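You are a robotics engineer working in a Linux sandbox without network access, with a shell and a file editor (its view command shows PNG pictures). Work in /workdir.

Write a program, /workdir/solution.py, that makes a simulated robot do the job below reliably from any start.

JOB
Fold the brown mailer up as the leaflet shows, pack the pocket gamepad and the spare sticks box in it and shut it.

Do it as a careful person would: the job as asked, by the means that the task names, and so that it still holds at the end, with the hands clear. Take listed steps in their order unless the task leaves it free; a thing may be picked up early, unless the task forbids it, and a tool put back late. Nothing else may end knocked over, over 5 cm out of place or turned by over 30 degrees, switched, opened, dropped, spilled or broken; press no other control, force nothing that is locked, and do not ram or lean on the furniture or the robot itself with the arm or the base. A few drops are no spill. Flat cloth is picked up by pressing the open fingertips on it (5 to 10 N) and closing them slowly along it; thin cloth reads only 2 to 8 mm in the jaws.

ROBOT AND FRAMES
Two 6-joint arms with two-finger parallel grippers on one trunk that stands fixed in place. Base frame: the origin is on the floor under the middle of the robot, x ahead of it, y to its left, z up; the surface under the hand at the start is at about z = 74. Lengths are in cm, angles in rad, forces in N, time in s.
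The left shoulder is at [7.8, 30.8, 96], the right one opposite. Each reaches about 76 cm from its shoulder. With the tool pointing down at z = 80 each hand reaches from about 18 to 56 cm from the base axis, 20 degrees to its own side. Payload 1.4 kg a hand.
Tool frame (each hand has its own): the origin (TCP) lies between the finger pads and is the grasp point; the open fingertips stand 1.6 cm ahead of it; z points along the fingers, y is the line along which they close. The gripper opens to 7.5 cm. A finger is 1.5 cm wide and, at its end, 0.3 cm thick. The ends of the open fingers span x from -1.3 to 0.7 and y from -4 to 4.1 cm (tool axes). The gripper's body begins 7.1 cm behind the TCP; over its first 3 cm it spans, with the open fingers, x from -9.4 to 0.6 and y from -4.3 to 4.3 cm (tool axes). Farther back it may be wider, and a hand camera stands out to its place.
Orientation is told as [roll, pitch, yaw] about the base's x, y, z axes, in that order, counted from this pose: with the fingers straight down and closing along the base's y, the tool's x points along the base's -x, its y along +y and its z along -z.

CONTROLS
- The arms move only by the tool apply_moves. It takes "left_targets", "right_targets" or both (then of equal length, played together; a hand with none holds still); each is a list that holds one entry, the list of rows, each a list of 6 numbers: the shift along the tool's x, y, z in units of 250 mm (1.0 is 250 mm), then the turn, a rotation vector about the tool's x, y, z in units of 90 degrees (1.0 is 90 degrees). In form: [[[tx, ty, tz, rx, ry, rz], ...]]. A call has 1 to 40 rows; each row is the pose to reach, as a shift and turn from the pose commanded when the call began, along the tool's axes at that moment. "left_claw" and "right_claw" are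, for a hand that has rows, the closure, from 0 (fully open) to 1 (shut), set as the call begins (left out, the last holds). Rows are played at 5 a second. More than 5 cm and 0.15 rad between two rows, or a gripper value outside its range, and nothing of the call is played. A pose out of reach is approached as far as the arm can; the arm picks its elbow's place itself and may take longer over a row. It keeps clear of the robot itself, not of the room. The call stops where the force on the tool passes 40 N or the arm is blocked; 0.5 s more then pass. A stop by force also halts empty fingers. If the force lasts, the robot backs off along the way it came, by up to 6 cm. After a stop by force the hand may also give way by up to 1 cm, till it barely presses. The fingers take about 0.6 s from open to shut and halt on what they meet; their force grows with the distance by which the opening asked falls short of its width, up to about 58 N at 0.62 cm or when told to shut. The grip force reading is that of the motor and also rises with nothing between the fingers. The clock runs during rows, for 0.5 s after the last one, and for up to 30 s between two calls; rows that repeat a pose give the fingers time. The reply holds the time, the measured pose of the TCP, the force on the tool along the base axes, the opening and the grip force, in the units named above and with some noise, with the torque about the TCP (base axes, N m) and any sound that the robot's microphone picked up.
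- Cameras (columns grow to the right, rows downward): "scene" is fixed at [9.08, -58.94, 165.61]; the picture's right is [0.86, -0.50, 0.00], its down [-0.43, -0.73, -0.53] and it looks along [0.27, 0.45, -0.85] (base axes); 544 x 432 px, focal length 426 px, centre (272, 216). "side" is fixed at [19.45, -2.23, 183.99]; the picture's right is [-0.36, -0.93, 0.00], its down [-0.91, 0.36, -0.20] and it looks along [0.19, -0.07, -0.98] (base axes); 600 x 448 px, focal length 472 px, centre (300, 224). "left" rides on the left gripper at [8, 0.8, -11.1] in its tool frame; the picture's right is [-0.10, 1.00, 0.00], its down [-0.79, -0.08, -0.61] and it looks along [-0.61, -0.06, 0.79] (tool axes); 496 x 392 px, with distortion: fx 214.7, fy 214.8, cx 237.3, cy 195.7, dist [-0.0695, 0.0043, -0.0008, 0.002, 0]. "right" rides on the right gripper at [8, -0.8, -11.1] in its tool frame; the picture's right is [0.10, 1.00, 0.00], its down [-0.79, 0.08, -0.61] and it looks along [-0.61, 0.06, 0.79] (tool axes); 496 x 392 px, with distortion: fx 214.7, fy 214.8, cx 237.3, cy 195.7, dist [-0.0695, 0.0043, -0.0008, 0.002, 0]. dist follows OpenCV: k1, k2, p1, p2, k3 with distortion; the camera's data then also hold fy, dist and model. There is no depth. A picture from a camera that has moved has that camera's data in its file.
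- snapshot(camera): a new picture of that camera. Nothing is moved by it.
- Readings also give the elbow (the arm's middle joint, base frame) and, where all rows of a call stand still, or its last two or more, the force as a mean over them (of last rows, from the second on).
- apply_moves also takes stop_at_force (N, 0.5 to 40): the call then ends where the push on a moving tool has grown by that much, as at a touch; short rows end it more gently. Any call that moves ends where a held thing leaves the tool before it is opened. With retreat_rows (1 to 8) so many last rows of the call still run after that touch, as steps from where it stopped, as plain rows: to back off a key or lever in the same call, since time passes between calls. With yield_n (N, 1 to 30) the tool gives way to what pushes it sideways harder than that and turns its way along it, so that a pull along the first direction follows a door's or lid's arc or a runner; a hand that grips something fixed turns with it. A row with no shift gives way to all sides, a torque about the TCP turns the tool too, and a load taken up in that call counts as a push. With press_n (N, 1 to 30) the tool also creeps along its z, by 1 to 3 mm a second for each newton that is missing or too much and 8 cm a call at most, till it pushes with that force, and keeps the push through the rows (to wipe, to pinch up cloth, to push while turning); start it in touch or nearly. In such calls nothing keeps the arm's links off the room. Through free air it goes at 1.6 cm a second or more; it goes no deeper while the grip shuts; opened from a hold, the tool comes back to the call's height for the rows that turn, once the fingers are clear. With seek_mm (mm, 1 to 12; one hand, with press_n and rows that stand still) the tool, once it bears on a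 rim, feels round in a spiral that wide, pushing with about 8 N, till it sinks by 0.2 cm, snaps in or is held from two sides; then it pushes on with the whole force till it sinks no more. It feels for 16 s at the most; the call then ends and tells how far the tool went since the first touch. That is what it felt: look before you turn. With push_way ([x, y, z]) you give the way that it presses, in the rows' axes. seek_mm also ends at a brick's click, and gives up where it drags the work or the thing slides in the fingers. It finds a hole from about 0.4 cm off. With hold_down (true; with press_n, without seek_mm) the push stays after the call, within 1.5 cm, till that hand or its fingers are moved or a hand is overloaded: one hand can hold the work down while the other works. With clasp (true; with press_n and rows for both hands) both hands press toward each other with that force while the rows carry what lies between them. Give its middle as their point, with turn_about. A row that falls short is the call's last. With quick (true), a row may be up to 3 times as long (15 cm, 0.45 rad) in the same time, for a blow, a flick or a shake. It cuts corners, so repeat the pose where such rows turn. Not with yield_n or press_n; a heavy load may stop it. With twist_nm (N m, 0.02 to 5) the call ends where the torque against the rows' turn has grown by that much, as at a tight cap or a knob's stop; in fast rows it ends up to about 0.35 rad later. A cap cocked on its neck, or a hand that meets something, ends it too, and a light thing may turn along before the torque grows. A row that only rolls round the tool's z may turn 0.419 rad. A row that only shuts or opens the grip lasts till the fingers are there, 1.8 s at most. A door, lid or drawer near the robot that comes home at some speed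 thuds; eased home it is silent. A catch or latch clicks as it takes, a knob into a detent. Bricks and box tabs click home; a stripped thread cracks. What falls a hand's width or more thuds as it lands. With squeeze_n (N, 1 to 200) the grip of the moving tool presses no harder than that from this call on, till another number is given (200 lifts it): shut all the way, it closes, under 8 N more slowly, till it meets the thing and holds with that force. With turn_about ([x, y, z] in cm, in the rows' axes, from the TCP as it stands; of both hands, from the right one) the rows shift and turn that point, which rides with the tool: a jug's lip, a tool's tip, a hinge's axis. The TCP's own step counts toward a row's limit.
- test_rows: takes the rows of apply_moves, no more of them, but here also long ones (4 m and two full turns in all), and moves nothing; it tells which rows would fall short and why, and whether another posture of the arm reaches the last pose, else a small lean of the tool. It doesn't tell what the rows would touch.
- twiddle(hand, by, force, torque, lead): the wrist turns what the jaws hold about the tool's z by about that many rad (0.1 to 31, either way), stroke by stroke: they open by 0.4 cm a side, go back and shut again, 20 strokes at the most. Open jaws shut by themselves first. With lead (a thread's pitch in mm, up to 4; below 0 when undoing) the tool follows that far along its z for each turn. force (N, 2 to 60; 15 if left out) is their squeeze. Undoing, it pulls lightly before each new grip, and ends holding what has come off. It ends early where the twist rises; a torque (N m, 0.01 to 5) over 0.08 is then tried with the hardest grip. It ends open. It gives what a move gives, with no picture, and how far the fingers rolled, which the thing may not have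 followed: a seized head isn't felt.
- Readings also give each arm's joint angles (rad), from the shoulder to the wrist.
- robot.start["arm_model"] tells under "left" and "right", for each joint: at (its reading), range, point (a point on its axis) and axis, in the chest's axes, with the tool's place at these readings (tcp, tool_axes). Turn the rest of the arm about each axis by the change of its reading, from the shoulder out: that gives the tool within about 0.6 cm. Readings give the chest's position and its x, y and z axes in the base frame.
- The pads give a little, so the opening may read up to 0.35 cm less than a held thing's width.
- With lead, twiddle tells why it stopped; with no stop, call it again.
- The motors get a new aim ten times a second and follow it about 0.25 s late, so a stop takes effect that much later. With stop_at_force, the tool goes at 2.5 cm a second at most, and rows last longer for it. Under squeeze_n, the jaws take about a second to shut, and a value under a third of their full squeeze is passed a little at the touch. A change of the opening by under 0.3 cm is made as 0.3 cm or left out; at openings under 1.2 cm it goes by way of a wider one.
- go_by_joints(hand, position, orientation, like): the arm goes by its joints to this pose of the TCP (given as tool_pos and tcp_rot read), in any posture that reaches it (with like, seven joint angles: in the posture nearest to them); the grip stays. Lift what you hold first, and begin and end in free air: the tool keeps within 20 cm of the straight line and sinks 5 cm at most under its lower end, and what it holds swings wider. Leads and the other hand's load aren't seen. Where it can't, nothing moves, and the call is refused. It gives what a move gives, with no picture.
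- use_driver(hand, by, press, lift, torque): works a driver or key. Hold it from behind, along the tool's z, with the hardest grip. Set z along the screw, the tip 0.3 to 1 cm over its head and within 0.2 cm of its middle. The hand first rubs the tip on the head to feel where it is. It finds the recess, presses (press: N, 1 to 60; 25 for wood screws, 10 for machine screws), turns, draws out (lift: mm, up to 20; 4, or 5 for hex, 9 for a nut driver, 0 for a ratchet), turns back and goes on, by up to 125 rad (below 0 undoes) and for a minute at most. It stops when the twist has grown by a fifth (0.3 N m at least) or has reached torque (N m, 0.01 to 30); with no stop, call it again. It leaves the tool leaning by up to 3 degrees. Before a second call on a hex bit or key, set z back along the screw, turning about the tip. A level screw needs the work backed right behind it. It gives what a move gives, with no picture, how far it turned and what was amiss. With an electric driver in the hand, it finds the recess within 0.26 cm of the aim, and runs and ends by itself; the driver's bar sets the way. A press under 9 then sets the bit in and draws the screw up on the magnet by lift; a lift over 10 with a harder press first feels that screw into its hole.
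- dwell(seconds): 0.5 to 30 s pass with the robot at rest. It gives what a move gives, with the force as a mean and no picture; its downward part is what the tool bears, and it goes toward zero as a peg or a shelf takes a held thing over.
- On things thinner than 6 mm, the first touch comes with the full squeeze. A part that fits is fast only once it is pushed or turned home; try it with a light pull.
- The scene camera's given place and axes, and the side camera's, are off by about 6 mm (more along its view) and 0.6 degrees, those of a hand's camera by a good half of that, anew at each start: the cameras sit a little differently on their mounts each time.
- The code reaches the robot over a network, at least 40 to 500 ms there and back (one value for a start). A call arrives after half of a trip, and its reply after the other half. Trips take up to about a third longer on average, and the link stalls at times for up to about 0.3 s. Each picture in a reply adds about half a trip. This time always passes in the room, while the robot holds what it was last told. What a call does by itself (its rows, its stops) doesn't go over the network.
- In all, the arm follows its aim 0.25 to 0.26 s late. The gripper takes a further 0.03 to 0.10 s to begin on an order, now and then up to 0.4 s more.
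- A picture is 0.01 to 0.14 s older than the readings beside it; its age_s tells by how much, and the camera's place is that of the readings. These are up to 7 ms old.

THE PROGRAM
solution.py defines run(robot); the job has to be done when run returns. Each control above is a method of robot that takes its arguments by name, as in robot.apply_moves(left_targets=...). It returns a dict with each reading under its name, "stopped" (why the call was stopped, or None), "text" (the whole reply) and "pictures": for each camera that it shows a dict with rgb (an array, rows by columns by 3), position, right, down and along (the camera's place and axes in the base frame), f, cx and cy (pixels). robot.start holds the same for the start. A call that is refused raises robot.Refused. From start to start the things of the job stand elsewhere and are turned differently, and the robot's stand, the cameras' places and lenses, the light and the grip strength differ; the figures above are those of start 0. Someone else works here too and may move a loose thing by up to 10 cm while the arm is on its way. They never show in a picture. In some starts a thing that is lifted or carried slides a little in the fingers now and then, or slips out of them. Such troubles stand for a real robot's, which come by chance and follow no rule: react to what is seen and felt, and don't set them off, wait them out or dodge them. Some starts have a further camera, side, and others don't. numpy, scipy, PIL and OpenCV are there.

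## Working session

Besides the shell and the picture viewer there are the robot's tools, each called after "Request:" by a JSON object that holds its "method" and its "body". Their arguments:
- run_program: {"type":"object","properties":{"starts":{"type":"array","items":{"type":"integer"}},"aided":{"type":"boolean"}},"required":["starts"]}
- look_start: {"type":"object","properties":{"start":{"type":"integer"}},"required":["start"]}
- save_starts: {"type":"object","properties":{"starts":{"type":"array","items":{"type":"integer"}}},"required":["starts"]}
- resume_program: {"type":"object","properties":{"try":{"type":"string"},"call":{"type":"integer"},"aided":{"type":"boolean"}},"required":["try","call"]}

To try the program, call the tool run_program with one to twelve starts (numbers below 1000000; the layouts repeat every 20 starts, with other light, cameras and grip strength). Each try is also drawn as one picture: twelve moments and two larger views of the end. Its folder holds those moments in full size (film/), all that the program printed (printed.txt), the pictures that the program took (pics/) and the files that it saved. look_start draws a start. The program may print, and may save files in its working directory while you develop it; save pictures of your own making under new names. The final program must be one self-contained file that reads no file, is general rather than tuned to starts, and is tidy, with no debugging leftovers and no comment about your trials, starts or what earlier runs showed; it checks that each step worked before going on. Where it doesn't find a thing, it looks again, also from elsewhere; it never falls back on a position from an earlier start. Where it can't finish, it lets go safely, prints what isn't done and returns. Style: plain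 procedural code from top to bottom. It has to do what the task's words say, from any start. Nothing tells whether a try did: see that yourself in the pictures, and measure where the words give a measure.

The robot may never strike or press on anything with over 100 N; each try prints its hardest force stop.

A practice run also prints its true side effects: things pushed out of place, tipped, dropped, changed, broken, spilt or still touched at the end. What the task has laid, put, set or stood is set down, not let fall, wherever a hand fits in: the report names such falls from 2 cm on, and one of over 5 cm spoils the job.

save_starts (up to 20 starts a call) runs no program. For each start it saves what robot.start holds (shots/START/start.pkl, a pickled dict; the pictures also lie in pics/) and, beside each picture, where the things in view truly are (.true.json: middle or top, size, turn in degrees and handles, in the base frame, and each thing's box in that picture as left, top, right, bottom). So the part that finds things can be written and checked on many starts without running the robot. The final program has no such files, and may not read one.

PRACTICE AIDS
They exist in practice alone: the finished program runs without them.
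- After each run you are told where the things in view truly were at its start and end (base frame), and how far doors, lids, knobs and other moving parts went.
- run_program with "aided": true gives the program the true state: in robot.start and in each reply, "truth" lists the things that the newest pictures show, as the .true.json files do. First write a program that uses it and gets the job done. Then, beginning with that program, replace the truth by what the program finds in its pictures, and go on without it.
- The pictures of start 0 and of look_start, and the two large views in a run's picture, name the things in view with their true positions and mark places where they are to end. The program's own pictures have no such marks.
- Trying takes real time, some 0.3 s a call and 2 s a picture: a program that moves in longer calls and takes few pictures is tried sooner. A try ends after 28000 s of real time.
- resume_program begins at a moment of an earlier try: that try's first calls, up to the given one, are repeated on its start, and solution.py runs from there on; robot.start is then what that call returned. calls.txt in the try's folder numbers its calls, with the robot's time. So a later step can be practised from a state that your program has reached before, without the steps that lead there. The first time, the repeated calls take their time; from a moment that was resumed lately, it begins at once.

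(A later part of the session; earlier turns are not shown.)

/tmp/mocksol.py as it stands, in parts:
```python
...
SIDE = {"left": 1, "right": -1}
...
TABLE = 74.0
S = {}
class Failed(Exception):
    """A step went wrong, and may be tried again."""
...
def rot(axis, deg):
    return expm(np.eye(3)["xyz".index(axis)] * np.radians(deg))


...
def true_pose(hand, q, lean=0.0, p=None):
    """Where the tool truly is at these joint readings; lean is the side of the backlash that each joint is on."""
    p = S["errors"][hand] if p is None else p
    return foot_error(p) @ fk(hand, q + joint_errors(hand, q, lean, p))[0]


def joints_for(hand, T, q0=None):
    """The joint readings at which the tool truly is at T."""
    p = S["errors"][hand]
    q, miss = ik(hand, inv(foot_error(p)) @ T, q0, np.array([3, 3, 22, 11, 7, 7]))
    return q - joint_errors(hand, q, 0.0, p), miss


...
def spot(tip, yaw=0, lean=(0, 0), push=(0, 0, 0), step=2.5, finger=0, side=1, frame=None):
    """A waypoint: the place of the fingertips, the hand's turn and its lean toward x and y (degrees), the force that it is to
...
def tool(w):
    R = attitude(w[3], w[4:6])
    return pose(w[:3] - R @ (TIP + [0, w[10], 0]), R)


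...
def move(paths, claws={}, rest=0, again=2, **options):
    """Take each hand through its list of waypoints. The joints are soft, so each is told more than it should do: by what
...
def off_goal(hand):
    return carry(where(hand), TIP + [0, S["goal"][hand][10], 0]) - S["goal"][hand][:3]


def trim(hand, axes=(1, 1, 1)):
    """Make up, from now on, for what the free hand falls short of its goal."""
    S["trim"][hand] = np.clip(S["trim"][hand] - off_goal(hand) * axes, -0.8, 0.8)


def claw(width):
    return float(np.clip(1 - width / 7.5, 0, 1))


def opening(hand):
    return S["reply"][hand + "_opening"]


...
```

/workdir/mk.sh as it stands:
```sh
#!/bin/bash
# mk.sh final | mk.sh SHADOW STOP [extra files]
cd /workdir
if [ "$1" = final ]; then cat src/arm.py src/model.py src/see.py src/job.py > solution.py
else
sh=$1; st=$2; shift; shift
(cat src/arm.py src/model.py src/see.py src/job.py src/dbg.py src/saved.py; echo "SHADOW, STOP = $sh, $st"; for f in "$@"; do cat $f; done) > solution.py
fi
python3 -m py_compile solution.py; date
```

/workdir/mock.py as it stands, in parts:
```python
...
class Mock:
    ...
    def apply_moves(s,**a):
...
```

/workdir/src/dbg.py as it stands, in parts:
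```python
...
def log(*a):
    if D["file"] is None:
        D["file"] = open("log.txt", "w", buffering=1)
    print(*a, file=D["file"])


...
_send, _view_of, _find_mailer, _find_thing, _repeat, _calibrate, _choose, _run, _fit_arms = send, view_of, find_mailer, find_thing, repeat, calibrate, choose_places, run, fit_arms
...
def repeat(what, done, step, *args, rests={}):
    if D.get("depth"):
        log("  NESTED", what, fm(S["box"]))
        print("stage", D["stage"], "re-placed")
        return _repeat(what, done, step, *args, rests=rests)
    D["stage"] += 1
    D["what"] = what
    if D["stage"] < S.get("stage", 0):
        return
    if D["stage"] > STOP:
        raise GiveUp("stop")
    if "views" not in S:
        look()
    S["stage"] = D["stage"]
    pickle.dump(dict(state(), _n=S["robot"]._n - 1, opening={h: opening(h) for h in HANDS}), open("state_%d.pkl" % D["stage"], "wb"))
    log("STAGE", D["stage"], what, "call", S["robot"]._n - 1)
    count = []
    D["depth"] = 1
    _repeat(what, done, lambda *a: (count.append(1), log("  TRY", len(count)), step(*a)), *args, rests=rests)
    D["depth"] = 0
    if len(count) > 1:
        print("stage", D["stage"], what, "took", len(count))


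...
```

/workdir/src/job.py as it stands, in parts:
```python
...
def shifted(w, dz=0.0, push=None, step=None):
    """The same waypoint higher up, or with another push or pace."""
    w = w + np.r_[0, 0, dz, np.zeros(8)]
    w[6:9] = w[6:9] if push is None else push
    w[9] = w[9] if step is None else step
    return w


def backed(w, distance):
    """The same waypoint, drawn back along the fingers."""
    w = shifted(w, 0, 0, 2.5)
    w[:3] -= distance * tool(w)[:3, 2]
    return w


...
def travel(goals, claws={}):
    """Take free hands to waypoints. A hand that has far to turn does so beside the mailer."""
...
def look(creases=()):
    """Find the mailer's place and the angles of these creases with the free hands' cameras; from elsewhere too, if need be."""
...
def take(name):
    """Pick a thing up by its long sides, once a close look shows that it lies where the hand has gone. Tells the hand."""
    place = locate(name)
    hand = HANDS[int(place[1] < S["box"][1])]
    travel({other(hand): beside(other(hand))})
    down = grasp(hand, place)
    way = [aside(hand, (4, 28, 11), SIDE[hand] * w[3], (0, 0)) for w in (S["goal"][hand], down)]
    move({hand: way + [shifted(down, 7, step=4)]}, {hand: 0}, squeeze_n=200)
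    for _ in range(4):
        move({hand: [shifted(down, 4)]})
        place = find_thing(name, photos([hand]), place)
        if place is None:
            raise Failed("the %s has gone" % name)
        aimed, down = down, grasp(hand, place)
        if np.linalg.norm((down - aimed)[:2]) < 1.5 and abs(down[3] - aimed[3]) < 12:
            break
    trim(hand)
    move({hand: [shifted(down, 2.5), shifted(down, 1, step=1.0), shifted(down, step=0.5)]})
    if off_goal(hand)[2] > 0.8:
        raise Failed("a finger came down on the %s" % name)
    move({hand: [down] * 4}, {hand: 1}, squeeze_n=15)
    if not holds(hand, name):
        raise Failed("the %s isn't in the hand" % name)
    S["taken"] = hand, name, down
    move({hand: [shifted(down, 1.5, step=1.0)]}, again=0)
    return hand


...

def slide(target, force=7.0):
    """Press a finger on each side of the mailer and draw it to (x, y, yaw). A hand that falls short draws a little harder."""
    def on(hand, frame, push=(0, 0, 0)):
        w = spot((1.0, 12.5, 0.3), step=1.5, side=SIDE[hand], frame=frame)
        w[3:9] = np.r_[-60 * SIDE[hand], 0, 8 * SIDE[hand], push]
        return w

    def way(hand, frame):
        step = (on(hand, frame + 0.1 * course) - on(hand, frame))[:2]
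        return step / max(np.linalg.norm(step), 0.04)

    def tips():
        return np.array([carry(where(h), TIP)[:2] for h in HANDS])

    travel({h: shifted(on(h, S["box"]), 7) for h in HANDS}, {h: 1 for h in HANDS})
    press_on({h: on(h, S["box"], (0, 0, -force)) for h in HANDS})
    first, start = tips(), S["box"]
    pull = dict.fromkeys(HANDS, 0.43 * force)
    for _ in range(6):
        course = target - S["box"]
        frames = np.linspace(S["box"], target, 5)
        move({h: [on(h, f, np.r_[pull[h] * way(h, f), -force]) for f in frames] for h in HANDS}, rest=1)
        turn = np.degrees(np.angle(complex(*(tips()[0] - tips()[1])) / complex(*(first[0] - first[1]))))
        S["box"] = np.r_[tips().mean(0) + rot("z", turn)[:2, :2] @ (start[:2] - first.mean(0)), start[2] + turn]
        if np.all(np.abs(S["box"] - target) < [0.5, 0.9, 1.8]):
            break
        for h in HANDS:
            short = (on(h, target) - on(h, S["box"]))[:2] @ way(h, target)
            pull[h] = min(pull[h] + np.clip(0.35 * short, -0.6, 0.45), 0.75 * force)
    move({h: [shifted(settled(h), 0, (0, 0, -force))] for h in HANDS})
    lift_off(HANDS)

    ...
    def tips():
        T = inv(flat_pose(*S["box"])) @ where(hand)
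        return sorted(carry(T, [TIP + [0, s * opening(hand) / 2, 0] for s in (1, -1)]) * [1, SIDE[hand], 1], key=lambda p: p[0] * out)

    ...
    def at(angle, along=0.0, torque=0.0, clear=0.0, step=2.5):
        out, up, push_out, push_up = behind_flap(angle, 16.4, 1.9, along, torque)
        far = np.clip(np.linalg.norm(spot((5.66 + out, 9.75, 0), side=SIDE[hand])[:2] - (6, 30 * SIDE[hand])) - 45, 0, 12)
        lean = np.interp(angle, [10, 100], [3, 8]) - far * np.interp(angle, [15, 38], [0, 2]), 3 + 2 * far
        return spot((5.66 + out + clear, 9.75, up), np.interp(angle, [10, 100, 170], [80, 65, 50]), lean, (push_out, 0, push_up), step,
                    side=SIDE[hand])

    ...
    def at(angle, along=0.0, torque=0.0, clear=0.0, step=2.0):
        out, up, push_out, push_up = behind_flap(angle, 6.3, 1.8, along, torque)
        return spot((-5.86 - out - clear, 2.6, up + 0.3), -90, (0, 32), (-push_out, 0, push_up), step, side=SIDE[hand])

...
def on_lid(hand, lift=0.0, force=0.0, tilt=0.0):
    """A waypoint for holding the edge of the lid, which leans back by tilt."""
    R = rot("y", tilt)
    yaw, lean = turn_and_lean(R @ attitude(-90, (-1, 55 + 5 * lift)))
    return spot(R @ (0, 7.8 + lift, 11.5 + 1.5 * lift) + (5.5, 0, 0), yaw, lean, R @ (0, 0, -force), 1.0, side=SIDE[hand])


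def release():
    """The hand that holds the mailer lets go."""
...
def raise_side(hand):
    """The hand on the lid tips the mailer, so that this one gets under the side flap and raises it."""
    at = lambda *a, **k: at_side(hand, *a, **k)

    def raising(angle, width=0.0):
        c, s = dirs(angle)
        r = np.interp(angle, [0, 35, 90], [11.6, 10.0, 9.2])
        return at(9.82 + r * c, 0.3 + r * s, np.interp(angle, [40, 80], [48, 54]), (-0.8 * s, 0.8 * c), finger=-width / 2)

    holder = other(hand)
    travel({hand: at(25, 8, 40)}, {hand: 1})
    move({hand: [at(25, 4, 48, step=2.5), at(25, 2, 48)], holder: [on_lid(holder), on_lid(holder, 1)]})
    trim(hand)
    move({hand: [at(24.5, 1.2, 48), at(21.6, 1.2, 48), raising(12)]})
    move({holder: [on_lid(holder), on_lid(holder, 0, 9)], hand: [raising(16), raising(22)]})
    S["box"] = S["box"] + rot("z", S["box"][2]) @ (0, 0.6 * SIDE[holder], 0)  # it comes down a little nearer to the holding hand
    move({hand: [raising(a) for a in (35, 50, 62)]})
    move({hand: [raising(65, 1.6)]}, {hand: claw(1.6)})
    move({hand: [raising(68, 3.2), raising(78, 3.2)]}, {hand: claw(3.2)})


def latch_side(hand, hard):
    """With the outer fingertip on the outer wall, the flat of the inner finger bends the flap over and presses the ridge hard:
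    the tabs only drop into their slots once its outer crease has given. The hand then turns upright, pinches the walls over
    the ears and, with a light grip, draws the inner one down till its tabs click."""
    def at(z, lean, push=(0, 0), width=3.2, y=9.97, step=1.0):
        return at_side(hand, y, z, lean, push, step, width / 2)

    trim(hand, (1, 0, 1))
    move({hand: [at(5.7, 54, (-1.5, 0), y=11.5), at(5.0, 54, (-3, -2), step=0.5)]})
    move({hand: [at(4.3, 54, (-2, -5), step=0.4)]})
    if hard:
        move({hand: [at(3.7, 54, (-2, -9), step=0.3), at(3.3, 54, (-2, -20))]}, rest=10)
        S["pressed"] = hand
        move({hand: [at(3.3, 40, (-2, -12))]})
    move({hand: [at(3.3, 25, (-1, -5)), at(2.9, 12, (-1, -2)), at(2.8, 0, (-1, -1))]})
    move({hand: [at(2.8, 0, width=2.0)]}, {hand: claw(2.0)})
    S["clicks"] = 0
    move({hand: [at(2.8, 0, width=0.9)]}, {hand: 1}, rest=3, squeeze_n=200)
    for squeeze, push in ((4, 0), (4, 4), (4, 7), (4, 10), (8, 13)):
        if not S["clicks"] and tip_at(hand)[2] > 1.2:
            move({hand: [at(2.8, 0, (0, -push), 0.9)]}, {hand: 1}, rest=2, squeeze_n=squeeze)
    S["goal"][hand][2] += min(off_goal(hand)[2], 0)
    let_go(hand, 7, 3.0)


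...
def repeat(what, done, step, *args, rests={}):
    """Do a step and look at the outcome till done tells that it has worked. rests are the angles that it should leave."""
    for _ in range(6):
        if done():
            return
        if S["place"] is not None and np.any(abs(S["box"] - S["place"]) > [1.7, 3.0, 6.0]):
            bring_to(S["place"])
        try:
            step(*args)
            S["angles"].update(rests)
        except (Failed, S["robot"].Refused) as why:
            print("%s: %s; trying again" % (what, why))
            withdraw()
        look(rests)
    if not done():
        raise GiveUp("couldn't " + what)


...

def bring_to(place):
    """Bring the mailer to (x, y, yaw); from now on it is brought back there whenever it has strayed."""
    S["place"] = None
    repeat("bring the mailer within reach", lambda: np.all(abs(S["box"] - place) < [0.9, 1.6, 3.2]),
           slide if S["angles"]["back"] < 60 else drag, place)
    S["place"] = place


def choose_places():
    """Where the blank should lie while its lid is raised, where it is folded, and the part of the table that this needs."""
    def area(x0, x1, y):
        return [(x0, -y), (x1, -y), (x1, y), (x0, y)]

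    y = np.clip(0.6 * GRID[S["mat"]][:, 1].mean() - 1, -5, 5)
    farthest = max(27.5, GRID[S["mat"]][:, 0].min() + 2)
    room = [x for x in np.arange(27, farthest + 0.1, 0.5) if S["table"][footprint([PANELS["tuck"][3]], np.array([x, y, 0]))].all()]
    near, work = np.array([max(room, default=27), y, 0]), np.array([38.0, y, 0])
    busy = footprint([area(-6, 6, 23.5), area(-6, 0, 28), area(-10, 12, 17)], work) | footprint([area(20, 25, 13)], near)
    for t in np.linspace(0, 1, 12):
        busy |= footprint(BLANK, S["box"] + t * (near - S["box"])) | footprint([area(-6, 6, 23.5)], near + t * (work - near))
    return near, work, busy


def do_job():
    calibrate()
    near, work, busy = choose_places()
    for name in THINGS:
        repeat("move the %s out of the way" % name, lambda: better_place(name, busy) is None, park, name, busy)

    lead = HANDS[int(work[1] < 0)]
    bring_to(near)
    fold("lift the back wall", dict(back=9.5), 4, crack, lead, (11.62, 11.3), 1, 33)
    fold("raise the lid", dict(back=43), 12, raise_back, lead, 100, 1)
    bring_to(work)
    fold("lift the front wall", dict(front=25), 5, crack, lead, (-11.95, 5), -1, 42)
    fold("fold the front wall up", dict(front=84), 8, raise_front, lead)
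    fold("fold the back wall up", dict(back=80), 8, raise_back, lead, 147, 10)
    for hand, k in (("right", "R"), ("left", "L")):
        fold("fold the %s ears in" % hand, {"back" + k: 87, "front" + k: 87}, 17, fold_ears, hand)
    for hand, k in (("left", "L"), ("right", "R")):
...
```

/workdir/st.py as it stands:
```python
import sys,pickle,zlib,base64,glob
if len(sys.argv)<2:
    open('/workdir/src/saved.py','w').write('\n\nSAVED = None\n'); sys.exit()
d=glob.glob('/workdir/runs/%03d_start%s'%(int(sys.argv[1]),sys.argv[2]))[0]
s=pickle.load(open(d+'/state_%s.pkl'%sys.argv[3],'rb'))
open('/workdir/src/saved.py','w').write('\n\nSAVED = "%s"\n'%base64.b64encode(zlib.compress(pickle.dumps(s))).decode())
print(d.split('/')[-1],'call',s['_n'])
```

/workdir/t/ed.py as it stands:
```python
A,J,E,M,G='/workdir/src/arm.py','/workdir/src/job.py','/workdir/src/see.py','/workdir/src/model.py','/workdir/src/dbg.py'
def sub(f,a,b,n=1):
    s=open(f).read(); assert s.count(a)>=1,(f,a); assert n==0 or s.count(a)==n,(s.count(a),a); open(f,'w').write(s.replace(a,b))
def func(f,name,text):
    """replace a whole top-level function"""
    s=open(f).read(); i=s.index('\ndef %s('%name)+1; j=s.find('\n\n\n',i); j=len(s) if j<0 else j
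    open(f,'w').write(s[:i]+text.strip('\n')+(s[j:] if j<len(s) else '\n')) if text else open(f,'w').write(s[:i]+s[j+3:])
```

```bash
cd /workdir; cat > t/e1.py <<'E'
exec(open('/workdir/t/ed.py').read())
func(J,'grasp','''
def grasp(hand, place, like=None):
    """The waypoint for taking a thing at (x, y, yaw): the way round that suits the arm, or that of the waypoint like, and
    leaning no more than it takes to keep the elbow well bent."""
    inward = (6, 30 * SIDE[hand]) - place[:2]
    yaws = sorted(place[2] % 180 - [0, 180], key=lambda yaw: abs(yaw - (-30 * SIDE[hand] if like is None else like[3])))
    for lean in range(0, 34, 3):
        for yaw in yaws if like is None else yaws[:1]:
            w = np.r_[place[:2], TABLE + 0.45 + lean / 60, yaw, lean * inward / np.linalg.norm(inward), 0, 0, 0, 2.5, 0]
            goal = tool(shifted(w, 5))
            q = joints_for(hand, goal)[0]
            if q[2] > np.radians(40) and np.abs(true_pose(hand, q) - goal).max() < 0.1:
                return w
    raise Failed("the %s hand can't reach %s" % (hand, place[:2].round()))
''')
sub(J,"aimed, down = down, grasp(hand, place)","aimed, down = down, grasp(hand, place, down)")
func(J,'hold','''
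def take_hold(hand, part):
    if S["holder"]:
        release()
        look()
    if part == "lid":
        tilt = np.clip(90 - S["angles"]["back"] - S["angles"]["lid"] / 2, 0, 12)
        grip, width, way_in = on_lid(hand, tilt=tilt), 7.5, 10
        bearing = [on_lid(hand, 0, 5, tilt), shifted(on_lid(hand, 0, 5), step=0.5)]
    else:
        grip, width, way_in = spot((-5.7, 5.3, 5.1), -90, (-3, 53), side=SIDE[hand]), 3.5, 7
        bearing = [shifted(grip, 0, (0, 0, -8))]
    travel({hand: backed(grip, way_in)}, {hand: claw(width)})
    move({hand: [shifted(grip, step=2.0)]})
    trim(hand)
    move({hand: [grip]}, {hand: claw(2.0)})
    move({hand: [grip]}, {hand: 1}, rest=3, squeeze_n=200)
    if not 0.08 < opening(hand) < 0.5:
        raise Failed("the hand hasn't got the card")
    move({hand: bearing})
    S["angles"]["back"] = 90
    S.update(holder=hand, held_by=part)
    look()


def strayed(limits):
    return S["place"] is not None and np.any(abs(S["box"] - S["place"]) > limits)


def hold(hand, part):
    """Keep the mailer in place with this hand, by the edge of its upright lid or of its front wall. By the lid it is also
    drawn back to its place."""
    if (S["holder"], S["held_by"]) != (hand, part):
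        take_hold(hand, part)
    if part == "lid" and strayed([0.8, 1.6, 3.2]):
        move({hand: [on_lid(hand), on_lid(hand, 0.5)]})
        S["box"] = S["place"]
        move({hand: [on_lid(hand, 0.5), on_lid(hand), on_lid(hand, 0, 5)]})
        look()
''')
func(J,'drag','''
def draw_back():
    hold(S["holder"] or "left", "lid")
    release()
''')
sub(J,'''    S["box"] = S["box"] + rot("z", S["box"][2]) @ (0, 0.6 * SIDE[holder], 0)  # it comes down a little nearer to the holding hand
''','''    S["box"] = S["box"] + off_goal(holder) * [0.5, 1, 0]  # the mailer has gone along with the holding hand
''')
sub(J,'''    for squeeze, push in ((4, 0), (4, 4), (4, 7), (4, 10), (8, 13)):
''','''    move({hand: [at(2.8, 0, width=0.9)]}, {hand: 1}, rest=2, squeeze_n=4)
    if S["reply"][hand + "_grip_force"] > 15:  # the jaws leave out so small a change now and then
        move({hand: [at(2.8, 0, width=0.9)]}, {hand: claw(1.5)}, rest=1)
        move({hand: [at(2.8, 0, width=0.9)]}, {hand: 1}, rest=7, squeeze_n=4)
    for squeeze, push in ((4, 4), (4, 7), (4, 10), (8, 13)):
''')
sub(J,'''    for _ in range(6):
        if done():
            return
        if S["place"] is not None and np.any(abs(S["box"] - S["place"]) > [1.7, 3.0, 6.0]):
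            bring_to(S["place"])
''','''    for _ in range(8):
        if done():
            return
        if step not in (slide, draw_back) and strayed([1.7, 3.0, 6.0]):
            bring_to(S["place"])
''')
func(J,'bring_to','''
def bring_to(place):
    """Bring the mailer to (x, y, yaw); from now on it is brought back there whenever it has strayed."""
    S["place"] = place
    repeat("bring the mailer within reach", lambda: not strayed([0.9, 1.6, 3.2]), slide if S["angles"]["back"] < 60 else draw_back)
''')
sub(J,'''def slide(target, force=7.0):
    """Press a finger on each side of the mailer and draw it to (x, y, yaw). A hand that falls short draws a little harder."""''','''def slide(force=7.0):
    """Press a finger on each side of the mailer and draw it to its place. A hand that falls short draws a little harder."""''')
sub(J,'''    first, start = tips(), S["box"]
''','''    first, start, target = tips(), S["box"], S["place"]
''')
sub(J,'dict(back=9.5), 4,','dict(back=9.5), 5.5,')
sub(J,'np.array([38.0, y, 0])','np.array([38.2, y, 0])')
# debug wrapper must keep the step's identity
sub(G,'''    _repeat(what, done, lambda *a: (count.append(1), log("  TRY", len(count)), step(*a)), *args, rests=rests)
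''','''    def counted():
        r = done()
        if not r:
            count.append(1)
            log("  TRY", len(count))
        return r
    _repeat(what, counted, step, *args, rests=rests)
''')
E
python3 t/e1.py; cat > t/x1.py <<'E'


def run(robot):
    def go(tag, **k):
        r = robot.apply_moves(left_targets=[[[0] * 6] * k.pop("n", 3)], **k)
        print(tag, r["left_opening"], r["left_grip_force"], r["stopped"])
    print("start", robot.start["left_opening"], robot.start["left_grip_force"])
    for k in range(4):
        go("sq4", left_claw=1.0, squeeze_n=4)
        go("1.5", left_claw=1-1.5/7.5, n=2)
        go("sq4", left_claw=1.0, squeeze_n=4, n=8)
        go("sq4", left_claw=1.0, squeeze_n=4)
        go("full", left_claw=1.0, squeeze_n=200, n=4)
E
./mk.sh 0 99 t/x1.py; grep -n "resume\|call" runs/075_start20/calls.txt | head -3; tail -25 runs/075_start20/calls.txt | head -8
```

```text
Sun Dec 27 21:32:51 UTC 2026
306 576.4 s apply_moves
307 578.6 s apply_moves
308 580.5 s apply_moves
309 581.9 s apply_moves
310 583.4 s apply_moves
311 584.7 s apply_moves
312 586.1 s apply_moves
313 587.4 s apply_moves
```

Request:
{"method": "resume_program", "body": {"try": "074_start20", "call": 311}}

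```text
start 20: the program ran to its end; ended at 617 s after 20 calls; force stops 0; side effects: pk mailer lid is still touched; pk mailer right dust is still touched; pk mailer left side is still touched; pk mailer left inner is still touched; picture: runs/076_start20/film.png
truly, at the start (base frame, cm): brown mailer middle [34.0, -6.4, 74.1], turned -78.0 degrees; pocket gamepad middle [46.7, 14.8, 74.8], turned -161.0 degrees; brown mailer inside top [34.4, -6.3, 74.3], turned -78.0 degrees; spare sticks box middle [49.3, -37.7, 75.0], turned -107.0 degrees; brown mailer right front ear middle [28.0, -20.0, 74.1], turned to -0.0 degrees (shut 90.0, open 0.0); brown mailer right outer wall middle [36.6, -19.2, 74.1], turned to -0.0 degrees (shut 90.0, open 0.0); brown mailer front wall middle [25.4, -8.2, 74.1], turned to 0.0 degrees (shut 90.0, open 0.0); brown mailer right wall top middle [37.4, -22.6, 74.1], turned to 0.0 degrees (shut 90.0, open 0.0); brown mailer right inner wall middle [38.1, -25.9, 74.1], turned to 0.0 degrees (shut 90.0, open 0.0); brown mailer right back ear middle [44.9, -16.4, 74.1], turned to 0.0 degrees (shut 90.0, open 0.0); brown mailer back wall middle [42.6, -4.6, 74.1], turned to -0.0 degrees (shut 90.0, open 0.0); brown mailer left front ear middle [23.0, 3.5, 74.1], turned to -0.0 degrees (shut 90.0, open 0.0); brown mailer left outer wall middle [31.3, 6.3, 74.1], turned to -0.0 degrees (shut 90.0, open 0.0); brown mailer right lid wing middle [53.3, -13.6, 74.1], turned to 0.0 degrees (shut 90.0, open 0.0); brown mailer left inner wall middle [29.9, 13.1, 74.1], turned to 0.0 degrees (shut 90.0, open 0.0); brown mailer lid middle [51.0, -2.8, 74.1], turned to -0.0 degrees (shut 90.0, open 0.0)
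truly, at the end (base frame, cm): brown mailer middle [38.2, -5.9, 74.2], turned -93.0 degrees; pocket gamepad middle [47.1, 23.9, 74.8], turned -179.0 degrees; brown mailer inside top [38.6, -6.0, 74.3], turned -93.0 degrees; spare sticks box middle [49.3, -37.7, 75.0], turned -107.0 degrees; brown mailer left front ear middle [35.2, 3.7, 77.5], turned to 89.6 degrees (shut 90.0, open 0.0); brown mailer right lid wing middle [43.3, -17.3, 86.0], turned to 0.2 degrees (shut 90.0, open 0.0); brown mailer left inner wall middle [38.6, 3.2, 77.6], turned to 106.0 degrees (shut 90.0, open 0.0); brown mailer left outer wall middle [38.7, 3.9, 77.4], turned to 90.0 degrees (shut 90.0, open 0.0); brown mailer left wall top middle [38.6, 3.5, 80.6], turned to 74.2 degrees (shut 90.0, open 0.0); brown mailer left back ear middle [41.9, 3.4, 77.3], turned to 89.6 degrees (shut 90.0, open 0.0); brown mailer lid middle [43.9, -6.2, 86.0], turned to 2.4 degrees (shut 90.0, open 0.0); brown mailer front wall middle [32.2, -5.6, 77.3], turned to 84.2 degrees (shut 90.0, open 0.0); brown mailer right back ear middle [40.9, -15.8, 77.2], turned to 85.8 degrees (shut 90.0, open 0.0); brown mailer tuck flap middle [43.8, -6.3, 94.2], turned to -0.0 degrees (shut 90.0, open 0.0); brown mailer left lid wing middle [44.4, 4.8, 86.0], turned to 0.1 degrees (shut 90.0, open 0.0); brown mailer back wall middle [43.9, -6.2, 77.3], turned to 88.6 degrees (shut 90.0, open 0.0)
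truly, parts that move: brown mailer right front ear turns from 90 (shut) to 0 (open) degrees: -0 at the start, -0 to 84.5 on the way, 84.4 at the end; brown mailer right outer wall turns from 90 (shut) to 0 (open) degrees: -0 at the start, -0 to -0 on the way, -0 at the end; brown mailer front wall turns from 90 (shut) to 0 (open) degrees: 0 at the start, 0 to 85.1 on the way, 84.2 at the end; brown mailer right wall top turns from 90 (shut) to 0 (open) degrees: 0 at the start, 0 to 0 on the way, 0 at the end; brown mailer right inner wall turns from 90 (shut) to 0 (open) degrees: 0 at the start, 0 to 0 on the way, 0 at the end; brown mailer right back ear turns from 90 (shut) to 0 (open) degrees: 0 at the start, 0 to 85.8 on the way, 85.8 at the end; brown mailer back wall turns from 90 (shut) to 0 (open) degrees: -0 at the start, -0 to 89.6 on the way, 88.6 at the end; brown mailer left front ear turns from 90 (shut) to 0 (open) degrees: -0 at the start, -0 to 89.8 on the way, 89.6 at the end
start 0.85 38.4
sq4 0.85 38.6 None
1.5 1.47 1.2 None
sq4 0.92 4.8 None
sq4 0.92 4.9 None
full 0.85 57.9 None
sq4 0.92 6.8 None
1.5 1.54 0.7 None
sq4 0.85 37.1 None
sq4 0.85 37.8 None
full 0.85 38.2 None
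sq4 0.85 37.5 None
1.5 1.45 0.0 None
sq4 1.15 6.0 None
sq4 1.15 5.3 None
full 0.85 43.9 None
sq4 0.92 6.3 None
1.5 1.54 0.3 None
sq4 0.92 8.1 None
sq4 0.92 7.8 None
full 0.85 57.7 None
```

```bash
cd /workdir; cat > t/e1.py <<'E'
exec(open('/workdir/t/ed.py').read())
sub(J,'''    move({hand: [at(2.8, 0, width=0.9)]}, {hand: 1}, rest=2, squeeze_n=4)
    if S["reply"][hand + "_grip_force"] > 15:  # the jaws leave out so small a change now and then
        move({hand: [at(2.8, 0, width=0.9)]}, {hand: claw(1.5)}, rest=1)
        move({hand: [at(2.8, 0, width=0.9)]}, {hand: 1}, rest=7, squeeze_n=4)
''','''    for _ in range(3):  # the jaws may leave out so small a change
        move({hand: [at(2.8, 0, width=0.9)]}, {hand: 1}, rest=5, squeeze_n=4)
        if S["reply"][hand + "_grip_force"] < 15:
            break
        move({hand: [at(2.8, 0, width=0.9)]}, {hand: claw(1.5)}, rest=1)
''')
E
python3 t/e1.py; python3 st.py; ./mk.sh 0 99; for l in 16 19 3; do python3 mock.py $l 2>&1 | tail -12; done
```

```text
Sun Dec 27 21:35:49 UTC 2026
set gamepad [ 57.1  39.  -34. ] -> [ 39.4   5.7 -90. ]
set sticks box [ 58.4 -20.  -87. ] -> [39.4  4.3 90. ]
layout 16 mock: time 680 calls 305
  NEAR set_down:861<put_in:903 left card 0.4 j6 tuck
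  NEAR set_down:865<put_in:903 left card 0.4 j6 tuck
  NEAR set_down:866<put_in:903 left card 0.6 j6 tuck
  NEAR travel:719<release:1054<shut_lid:1279 left card 0.4 plate tuck
set gamepad [ 50.5  32.4 -11. ] -> [ 39.4   5.3 -90. ]
set sticks box [ 51.  -17.7 -86. ] -> [39.4  3.9 90. ]
layout 19 mock: time 671 calls 304
  NEAR crack:975 left trunk 1.1 f2-1
  NEAR set_down:861<put_in:903 left card 0.4 j6 tuck
  NEAR set_down:865<put_in:903 left card 0.4 j6 tuck
  NEAR set_down:866<put_in:903 left card 0.6 j6 tuck
  NEAR take:835<put_in:898 right card 0.3 f2+1 wingR
  NEAR take:837<put_in:898 right card 0.3 f2+1 wingR
  NEAR take:845<put_in:898 right card 0.4 f2+1 wingR
  NEAR travel:719<release:1054<shut_lid:1279 left card 0.4 plate tuck
set gamepad [52.  27.9  0. ] -> [ 39.4  -0.5 -90. ]
set sticks box [ 52.6 -31.2 -73. ] -> [39.4 -1.9 90. ]
layout 3 mock: time 673 calls 304
  NEAR set_down:861<put_in:903 right card 0.6 j6 tuck
  NEAR set_down:865<put_in:903 right card 0.6 j6 tuck
  NEAR set_down:866<put_in:903 left card 0.7 f1-1 front
  NEAR travel:719<release:1054<shut_lid:1279 right card 0.5 plate tuck
```

Request:
{"method": "run_program", "body": {"starts": [21,23,24,26,28,30,31,32,33,34,38,39], "aided": true}}

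```text
start 21: the program ran to its end; ended at 894 s after 500 calls; force stops 0; side effects: none; picture: runs/077_start21/film.png
truly, at the start (base frame, cm): brown mailer middle [38.1, -2.0, 74.1], turned -115.0 degrees; pocket gamepad middle [49.6, 25.4, 74.8], turned -104.0 degrees; brown mailer inside top [38.4, -2.2, 74.3], turned -115.0 degrees; spare sticks box middle [53.9, -32.0, 75.0], turned -121.0 degrees; brown mailer front wall middle [30.1, 1.7, 74.1], turned to 0.0 degrees (shut 90.0, open 0.0); brown mailer left front ear middle [35.4, 12.5, 74.1], turned to -0.0 degrees (shut 90.0, open 0.0); battery cell middle [51.3, -49.4, 74.9], turned -90.0 degrees; brown mailer left outer wall middle [43.6, 9.8, 74.1], turned to -0.0 degrees (shut 90.0, open 0.0); brown mailer right front ear middle [25.1, -9.2, 74.1], turned to -0.0 degrees (shut 90.0, open 0.0); battery cell middle [55.3, -49.4, 74.9], turned -90.0 degrees; brown mailer left wall top middle [45.1, 12.9, 74.1], turned to 0.0 degrees (shut 90.0, open 0.0); inner parts tray middle [56.5, -49.4, 74.4], turned -90.0 degrees; lower shell middle [53.0, -67.0, 75.8], turned -90.0 degrees; brown mailer left inner wall middle [46.6, 16.0, 74.1], turned to 0.0 degrees (shut 90.0, open 0.0); speaker middle [58.7, -49.4, 74.9], turned -90.0 degrees; brown mailer right outer wall middle [32.5, -13.8, 74.1], turned to -0.0 degrees (shut 90.0, open 0.0)
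truly, at the end (base frame, cm): brown mailer middle [38.8, -4.4, 74.1], turned -90.0 degrees; pocket gamepad middle [39.8, -3.6, 75.1], turned -89.0 degrees; brown mailer inside top [39.2, -4.4, 74.3], turned -90.0 degrees; spare sticks box middle [39.8, -5.1, 77.0], turned -93.0 degrees; brown mailer left wall top middle [38.7, 5.1, 80.5], turned to 82.5 degrees (shut 90.0, open 0.0); brown mailer right wall top middle [38.8, -14.0, 80.5], turned to 80.9 degrees (shut 90.0, open 0.0); brown mailer left outer wall middle [38.7, 5.4, 77.3], turned to 89.6 degrees (shut 90.0, open 0.0); brown mailer left front ear middle [35.5, 5.1, 77.2], turned to 89.5 degrees (shut 90.0, open 0.0); brown mailer left inner wall middle [38.7, 4.7, 77.4], turned to 96.8 degrees (shut 90.0, open 0.0); brown mailer left lid wing middle [38.8, 4.1, 77.9], turned to 93.2 degrees (shut 90.0, open 0.0); brown mailer right outer wall middle [38.8, -14.3, 77.3], turned to 89.6 degrees (shut 90.0, open 0.0); brown mailer left back ear middle [41.8, 5.1, 77.1], turned to 89.5 degrees (shut 90.0, open 0.0); brown mailer right front ear middle [35.6, -14.0, 77.2], turned to 89.5 degrees (shut 90.0, open 0.0); brown mailer right inner wall middle [38.8, -13.6, 77.5], turned to 98.4 degrees (shut 90.0, open 0.0); brown mailer right lid wing middle [38.9, -13.1, 77.9], turned to 91.8 degrees (shut 90.0, open 0.0); brown mailer right back ear middle [41.9, -13.9, 77.1], turned to 89.5 degrees (shut 90.0, open 0.0)
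truly, parts that move: brown mailer front wall turns from 90 (shut) to 0 (open) degrees: 0 at the start, 0 to 143.1 on the way, 89.2 at the end; brown mailer left front ear turns from 90 (shut) to 0 (open) degrees: -0 at the start, -17.9 to 149.1 on the way, 89.5 at the end; brown mailer left outer wall turns from 90 (shut) to 0 (open) degrees: -0 at the start, -0 to 90.6 on the way, 89.6 at the end; brown mailer right front ear turns from 90 (shut) to 0 (open) degrees: -0 at the start, -17.9 to 144.6 on the way, 89.5 at the end; brown mailer left wall top turns from 90 (shut) to 0 (open) degrees: 0 at the start, -0.8 to 92.3 on the way, 82.5 at the end; brown mailer left inner wall turns from 90 (shut) to 0 (open) degrees: 0 at the start, 0 to 111.7 on the way, 96.8 at the end; brown mailer right outer wall turns from 90 (shut) to 0 (open) degrees: -0 at the start, -0 to 90.4 on the way, 89.6 at the end; brown mailer left back ear turns from 90 (shut) to 0 (open) degrees: 0 at the start, -5.7 to 155.8 on the way, 89.5 at the end
stage 3 bring the mailer within reach took 2
stage 4 re-placed
lift the back wall: out of reach, approached as far as the arm can: row 16 (row 16: the arm would meet the robot's body; short by 0.5 cm and 0.052 rad); trying again
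stage 4 lift the back wall took 2
stage 5 re-placed
stage 6 bring the mailer within reach took 2
stage 7 lift the front wall took 2
The mailer is folded, packed and shut.

start 23: the program ran to its end; ended at 855 s after 444 calls; force stops 0; side effects: none; picture: runs/077_start23/film.png
truly, at the start (base frame, cm): brown mailer middle [32.8, -2.6, 74.1], turned -99.0 degrees; pocket gamepad middle [52.0, 27.9, 74.8], turned 0.0 degrees; brown mailer inside top [33.2, -2.6, 74.3], turned -99.0 degrees; spare sticks box middle [52.6, -31.2, 75.0], turned -73.0 degrees; brown mailer left outer wall middle [34.9, 10.3, 74.1], turned to -0.0 degrees (shut 90.0, open 0.0); brown mailer left wall top middle [35.5, 13.7, 74.1], turned to 0.0 degrees (shut 90.0, open 0.0); brown mailer left front ear middle [26.2, 10.7, 74.1], turned to -0.0 degrees (shut 90.0, open 0.0); brown mailer left inner wall middle [36.0, 17.1, 74.1], turned to 0.0 degrees (shut 90.0, open 0.0); brown mailer left back ear middle [43.3, 7.9, 74.1], turned to 0.0 degrees (shut 90.0, open 0.0); brown mailer front wall middle [24.1, -1.2, 74.1], turned to 0.0 degrees (shut 90.0, open 0.0); brown mailer back wall middle [41.5, -4.0, 74.1], turned to -0.0 degrees (shut 90.0, open 0.0); brown mailer left lid wing middle [51.8, 5.5, 74.1], turned to 0.0 degrees (shut 90.0, open 0.0); brown mailer lid middle [50.0, -5.4, 74.1], turned to -0.0 degrees (shut 90.0, open 0.0); brown mailer right front ear middle [22.3, -13.0, 74.1], turned to -0.0 degrees (shut 90.0, open 0.0); brown mailer right outer wall middle [30.7, -15.4, 74.1], turned to -0.0 degrees (shut 90.0, open 0.0); brown mailer right back ear middle [39.4, -15.8, 74.1], turned to 0.0 degrees (shut 90.0, open 0.0)
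truly, at the end (base frame, cm): brown mailer middle [37.9, -2.4, 74.1], turned -87.0 degrees; pocket gamepad middle [39.4, -2.0, 75.1], turned -86.0 degrees; brown mailer inside top [38.3, -2.4, 74.3], turned -87.0 degrees; spare sticks box middle [39.3, -3.1, 76.9], turned -86.0 degrees; brown mailer left wall top middle [37.4, 7.1, 80.5], turned to 81.5 degrees (shut 90.0, open 0.0); brown mailer right wall top middle [38.4, -11.9, 80.5], turned to 81.9 degrees (shut 90.0, open 0.0); brown mailer left outer wall middle [37.4, 7.4, 77.3], turned to 89.6 degrees (shut 90.0, open 0.0); brown mailer left front ear middle [34.2, 6.9, 77.2], turned to 89.5 degrees (shut 90.0, open 0.0); brown mailer left inner wall middle [37.4, 6.7, 77.5], turned to 97.8 degrees (shut 90.0, open 0.0); brown mailer left lid wing middle [37.5, 6.2, 78.0], turned to 91.6 degrees (shut 90.0, open 0.0); brown mailer right outer wall middle [38.4, -12.3, 77.3], turned to 89.6 degrees (shut 90.0, open 0.0); brown mailer left back ear middle [40.5, 7.2, 77.1], turned to 89.5 degrees (shut 90.0, open 0.0); brown mailer right inner wall middle [38.4, -11.6, 77.4], turned to 97.3 degrees (shut 90.0, open 0.0); brown mailer right lid wing middle [38.4, -11.0, 78.0], turned to 92.3 degrees (shut 90.0, open 0.0); brown mailer right front ear middle [35.2, -12.1, 77.2], turned to 89.5 degrees (shut 90.0, open 0.0); brown mailer right back ear middle [41.5, -11.8, 77.1], turned to 89.5 degrees (shut 90.0, open 0.0)
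truly, parts that move: brown mailer left outer wall turns from 90 (shut) to 0 (open) degrees: -0 at the start, -0.1 to 90.5 on the way, 89.6 at the end; brown mailer left wall top turns from 90 (shut) to 0 (open) degrees: 0 at the start, -0.9 to 98.5 on the way, 81.5 at the end; brown mailer left front ear turns from 90 (shut) to 0 (open) degrees: -0 at the start, -30.4 to 150.3 on the way, 89.5 at the end; brown mailer left inner wall turns from 90 (shut) to 0 (open) degrees: 0 at the start, 0 to 107.3 on the way, 97.8 at the end; brown mailer left back ear turns from 90 (shut) to 0 (open) degrees: 0 at the start, -6.3 to 158.3 on the way, 89.5 at the end; brown mailer front wall turns from 90 (shut) to 0 (open) degrees: 0 at the start, 0 to 147.8 on the way, 89.3 at the end; brown mailer back wall turns from 90 (shut) to 0 (open) degrees: -0 at the start, -0 to 95.1 on the way, 91.1 at the end; brown mailer left lid wing turns from 90 (shut) to 0 (open) degrees: 0 at the start, -0.6 to 166.7 on the way, 91.6 at the end
stage 3 bring the mailer within reach took 2
stage 6 bring the mailer within reach took 2
stage 7 lift the front wall took 2
The mailer is folded, packed and shut.

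start 24: the program ran to its end; ended at 850 s after 463 calls; force stops 0; side effects: none; picture: runs/077_start24/film.png
truly, at the start (base frame, cm): brown mailer middle [36.5, 8.2, 74.1], turned -95.0 degrees; pocket gamepad middle [54.1, 38.7, 74.8], turned 122.0 degrees; brown mailer inside top [36.9, 8.1, 74.3], turned -95.0 degrees; spare sticks box middle [49.8, -18.0, 75.0], turned -78.0 degrees; battery cell middle [51.3, -39.4, 74.9], turned -90.0 degrees; battery cell middle [55.3, -39.4, 74.9], turned -90.0 degrees; brown mailer left inner wall middle [38.3, 28.0, 74.1], turned to 0.0 degrees (shut 90.0, open 0.0); inner parts tray middle [56.5, -39.4, 74.4], turned -90.0 degrees; lower shell middle [53.1, -57.0, 75.8], turned -90.0 degrees; speaker middle [58.7, -39.4, 74.9], turned -90.0 degrees; brown mailer left wall top middle [38.0, 24.6, 74.1], turned to 0.0 degrees (shut 90.0, open 0.0); brown mailer left front ear middle [29.0, 20.9, 74.1], turned to -0.0 degrees (shut 90.0, open 0.0); brown mailer right inner wall middle [34.8, -11.7, 74.1], turned to 0.0 degrees (shut 90.0, open 0.0); rumble motor middle [62.1, -42.0, 75.4], turned -90.0 degrees; brown mailer left outer wall middle [37.7, 21.1, 74.1], turned to -0.0 degrees (shut 90.0, open 0.0); rumble motor middle [62.1, -36.8, 75.4], turned -90.0 degrees
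truly, at the end (base frame, cm): brown mailer middle [39.9, 4.2, 74.1], turned -88.0 degrees; pocket gamepad middle [41.1, 4.4, 75.1], turned 90.0 degrees; brown mailer inside top [40.3, 4.2, 74.3], turned -88.0 degrees; spare sticks box middle [41.3, 3.3, 76.9], turned -89.0 degrees; brown mailer left wall top middle [39.6, 13.7, 80.5], turned to 81.6 degrees (shut 90.0, open 0.0); brown mailer right wall top middle [40.2, -5.3, 80.5], turned to 83.1 degrees (shut 90.0, open 0.0); brown mailer left outer wall middle [39.6, 14.0, 77.3], turned to 89.6 degrees (shut 90.0, open 0.0); brown mailer left front ear middle [36.4, 13.6, 77.2], turned to 89.5 degrees (shut 90.0, open 0.0); brown mailer left inner wall middle [39.6, 13.3, 77.5], turned to 97.7 degrees (shut 90.0, open 0.0); brown mailer left lid wing middle [39.7, 12.6, 77.9], turned to 98.0 degrees (shut 90.0, open 0.0); brown mailer left back ear middle [42.7, 13.8, 77.1], turned to 89.5 degrees (shut 90.0, open 0.0); brown mailer right outer wall middle [40.2, -5.7, 77.3], turned to 89.6 degrees (shut 90.0, open 0.0); brown mailer right front ear middle [37.0, -5.4, 77.2], turned to 89.5 degrees (shut 90.0, open 0.0); brown mailer right inner wall middle [40.2, -5.0, 77.4], turned to 96.2 degrees (shut 90.0, open 0.0); brown mailer right lid wing middle [40.3, -4.4, 77.9], turned to 91.6 degrees (shut 90.0, open 0.0); brown mailer right back ear middle [43.3, -5.2, 77.1], turned to 89.5 degrees (shut 90.0, open 0.0)
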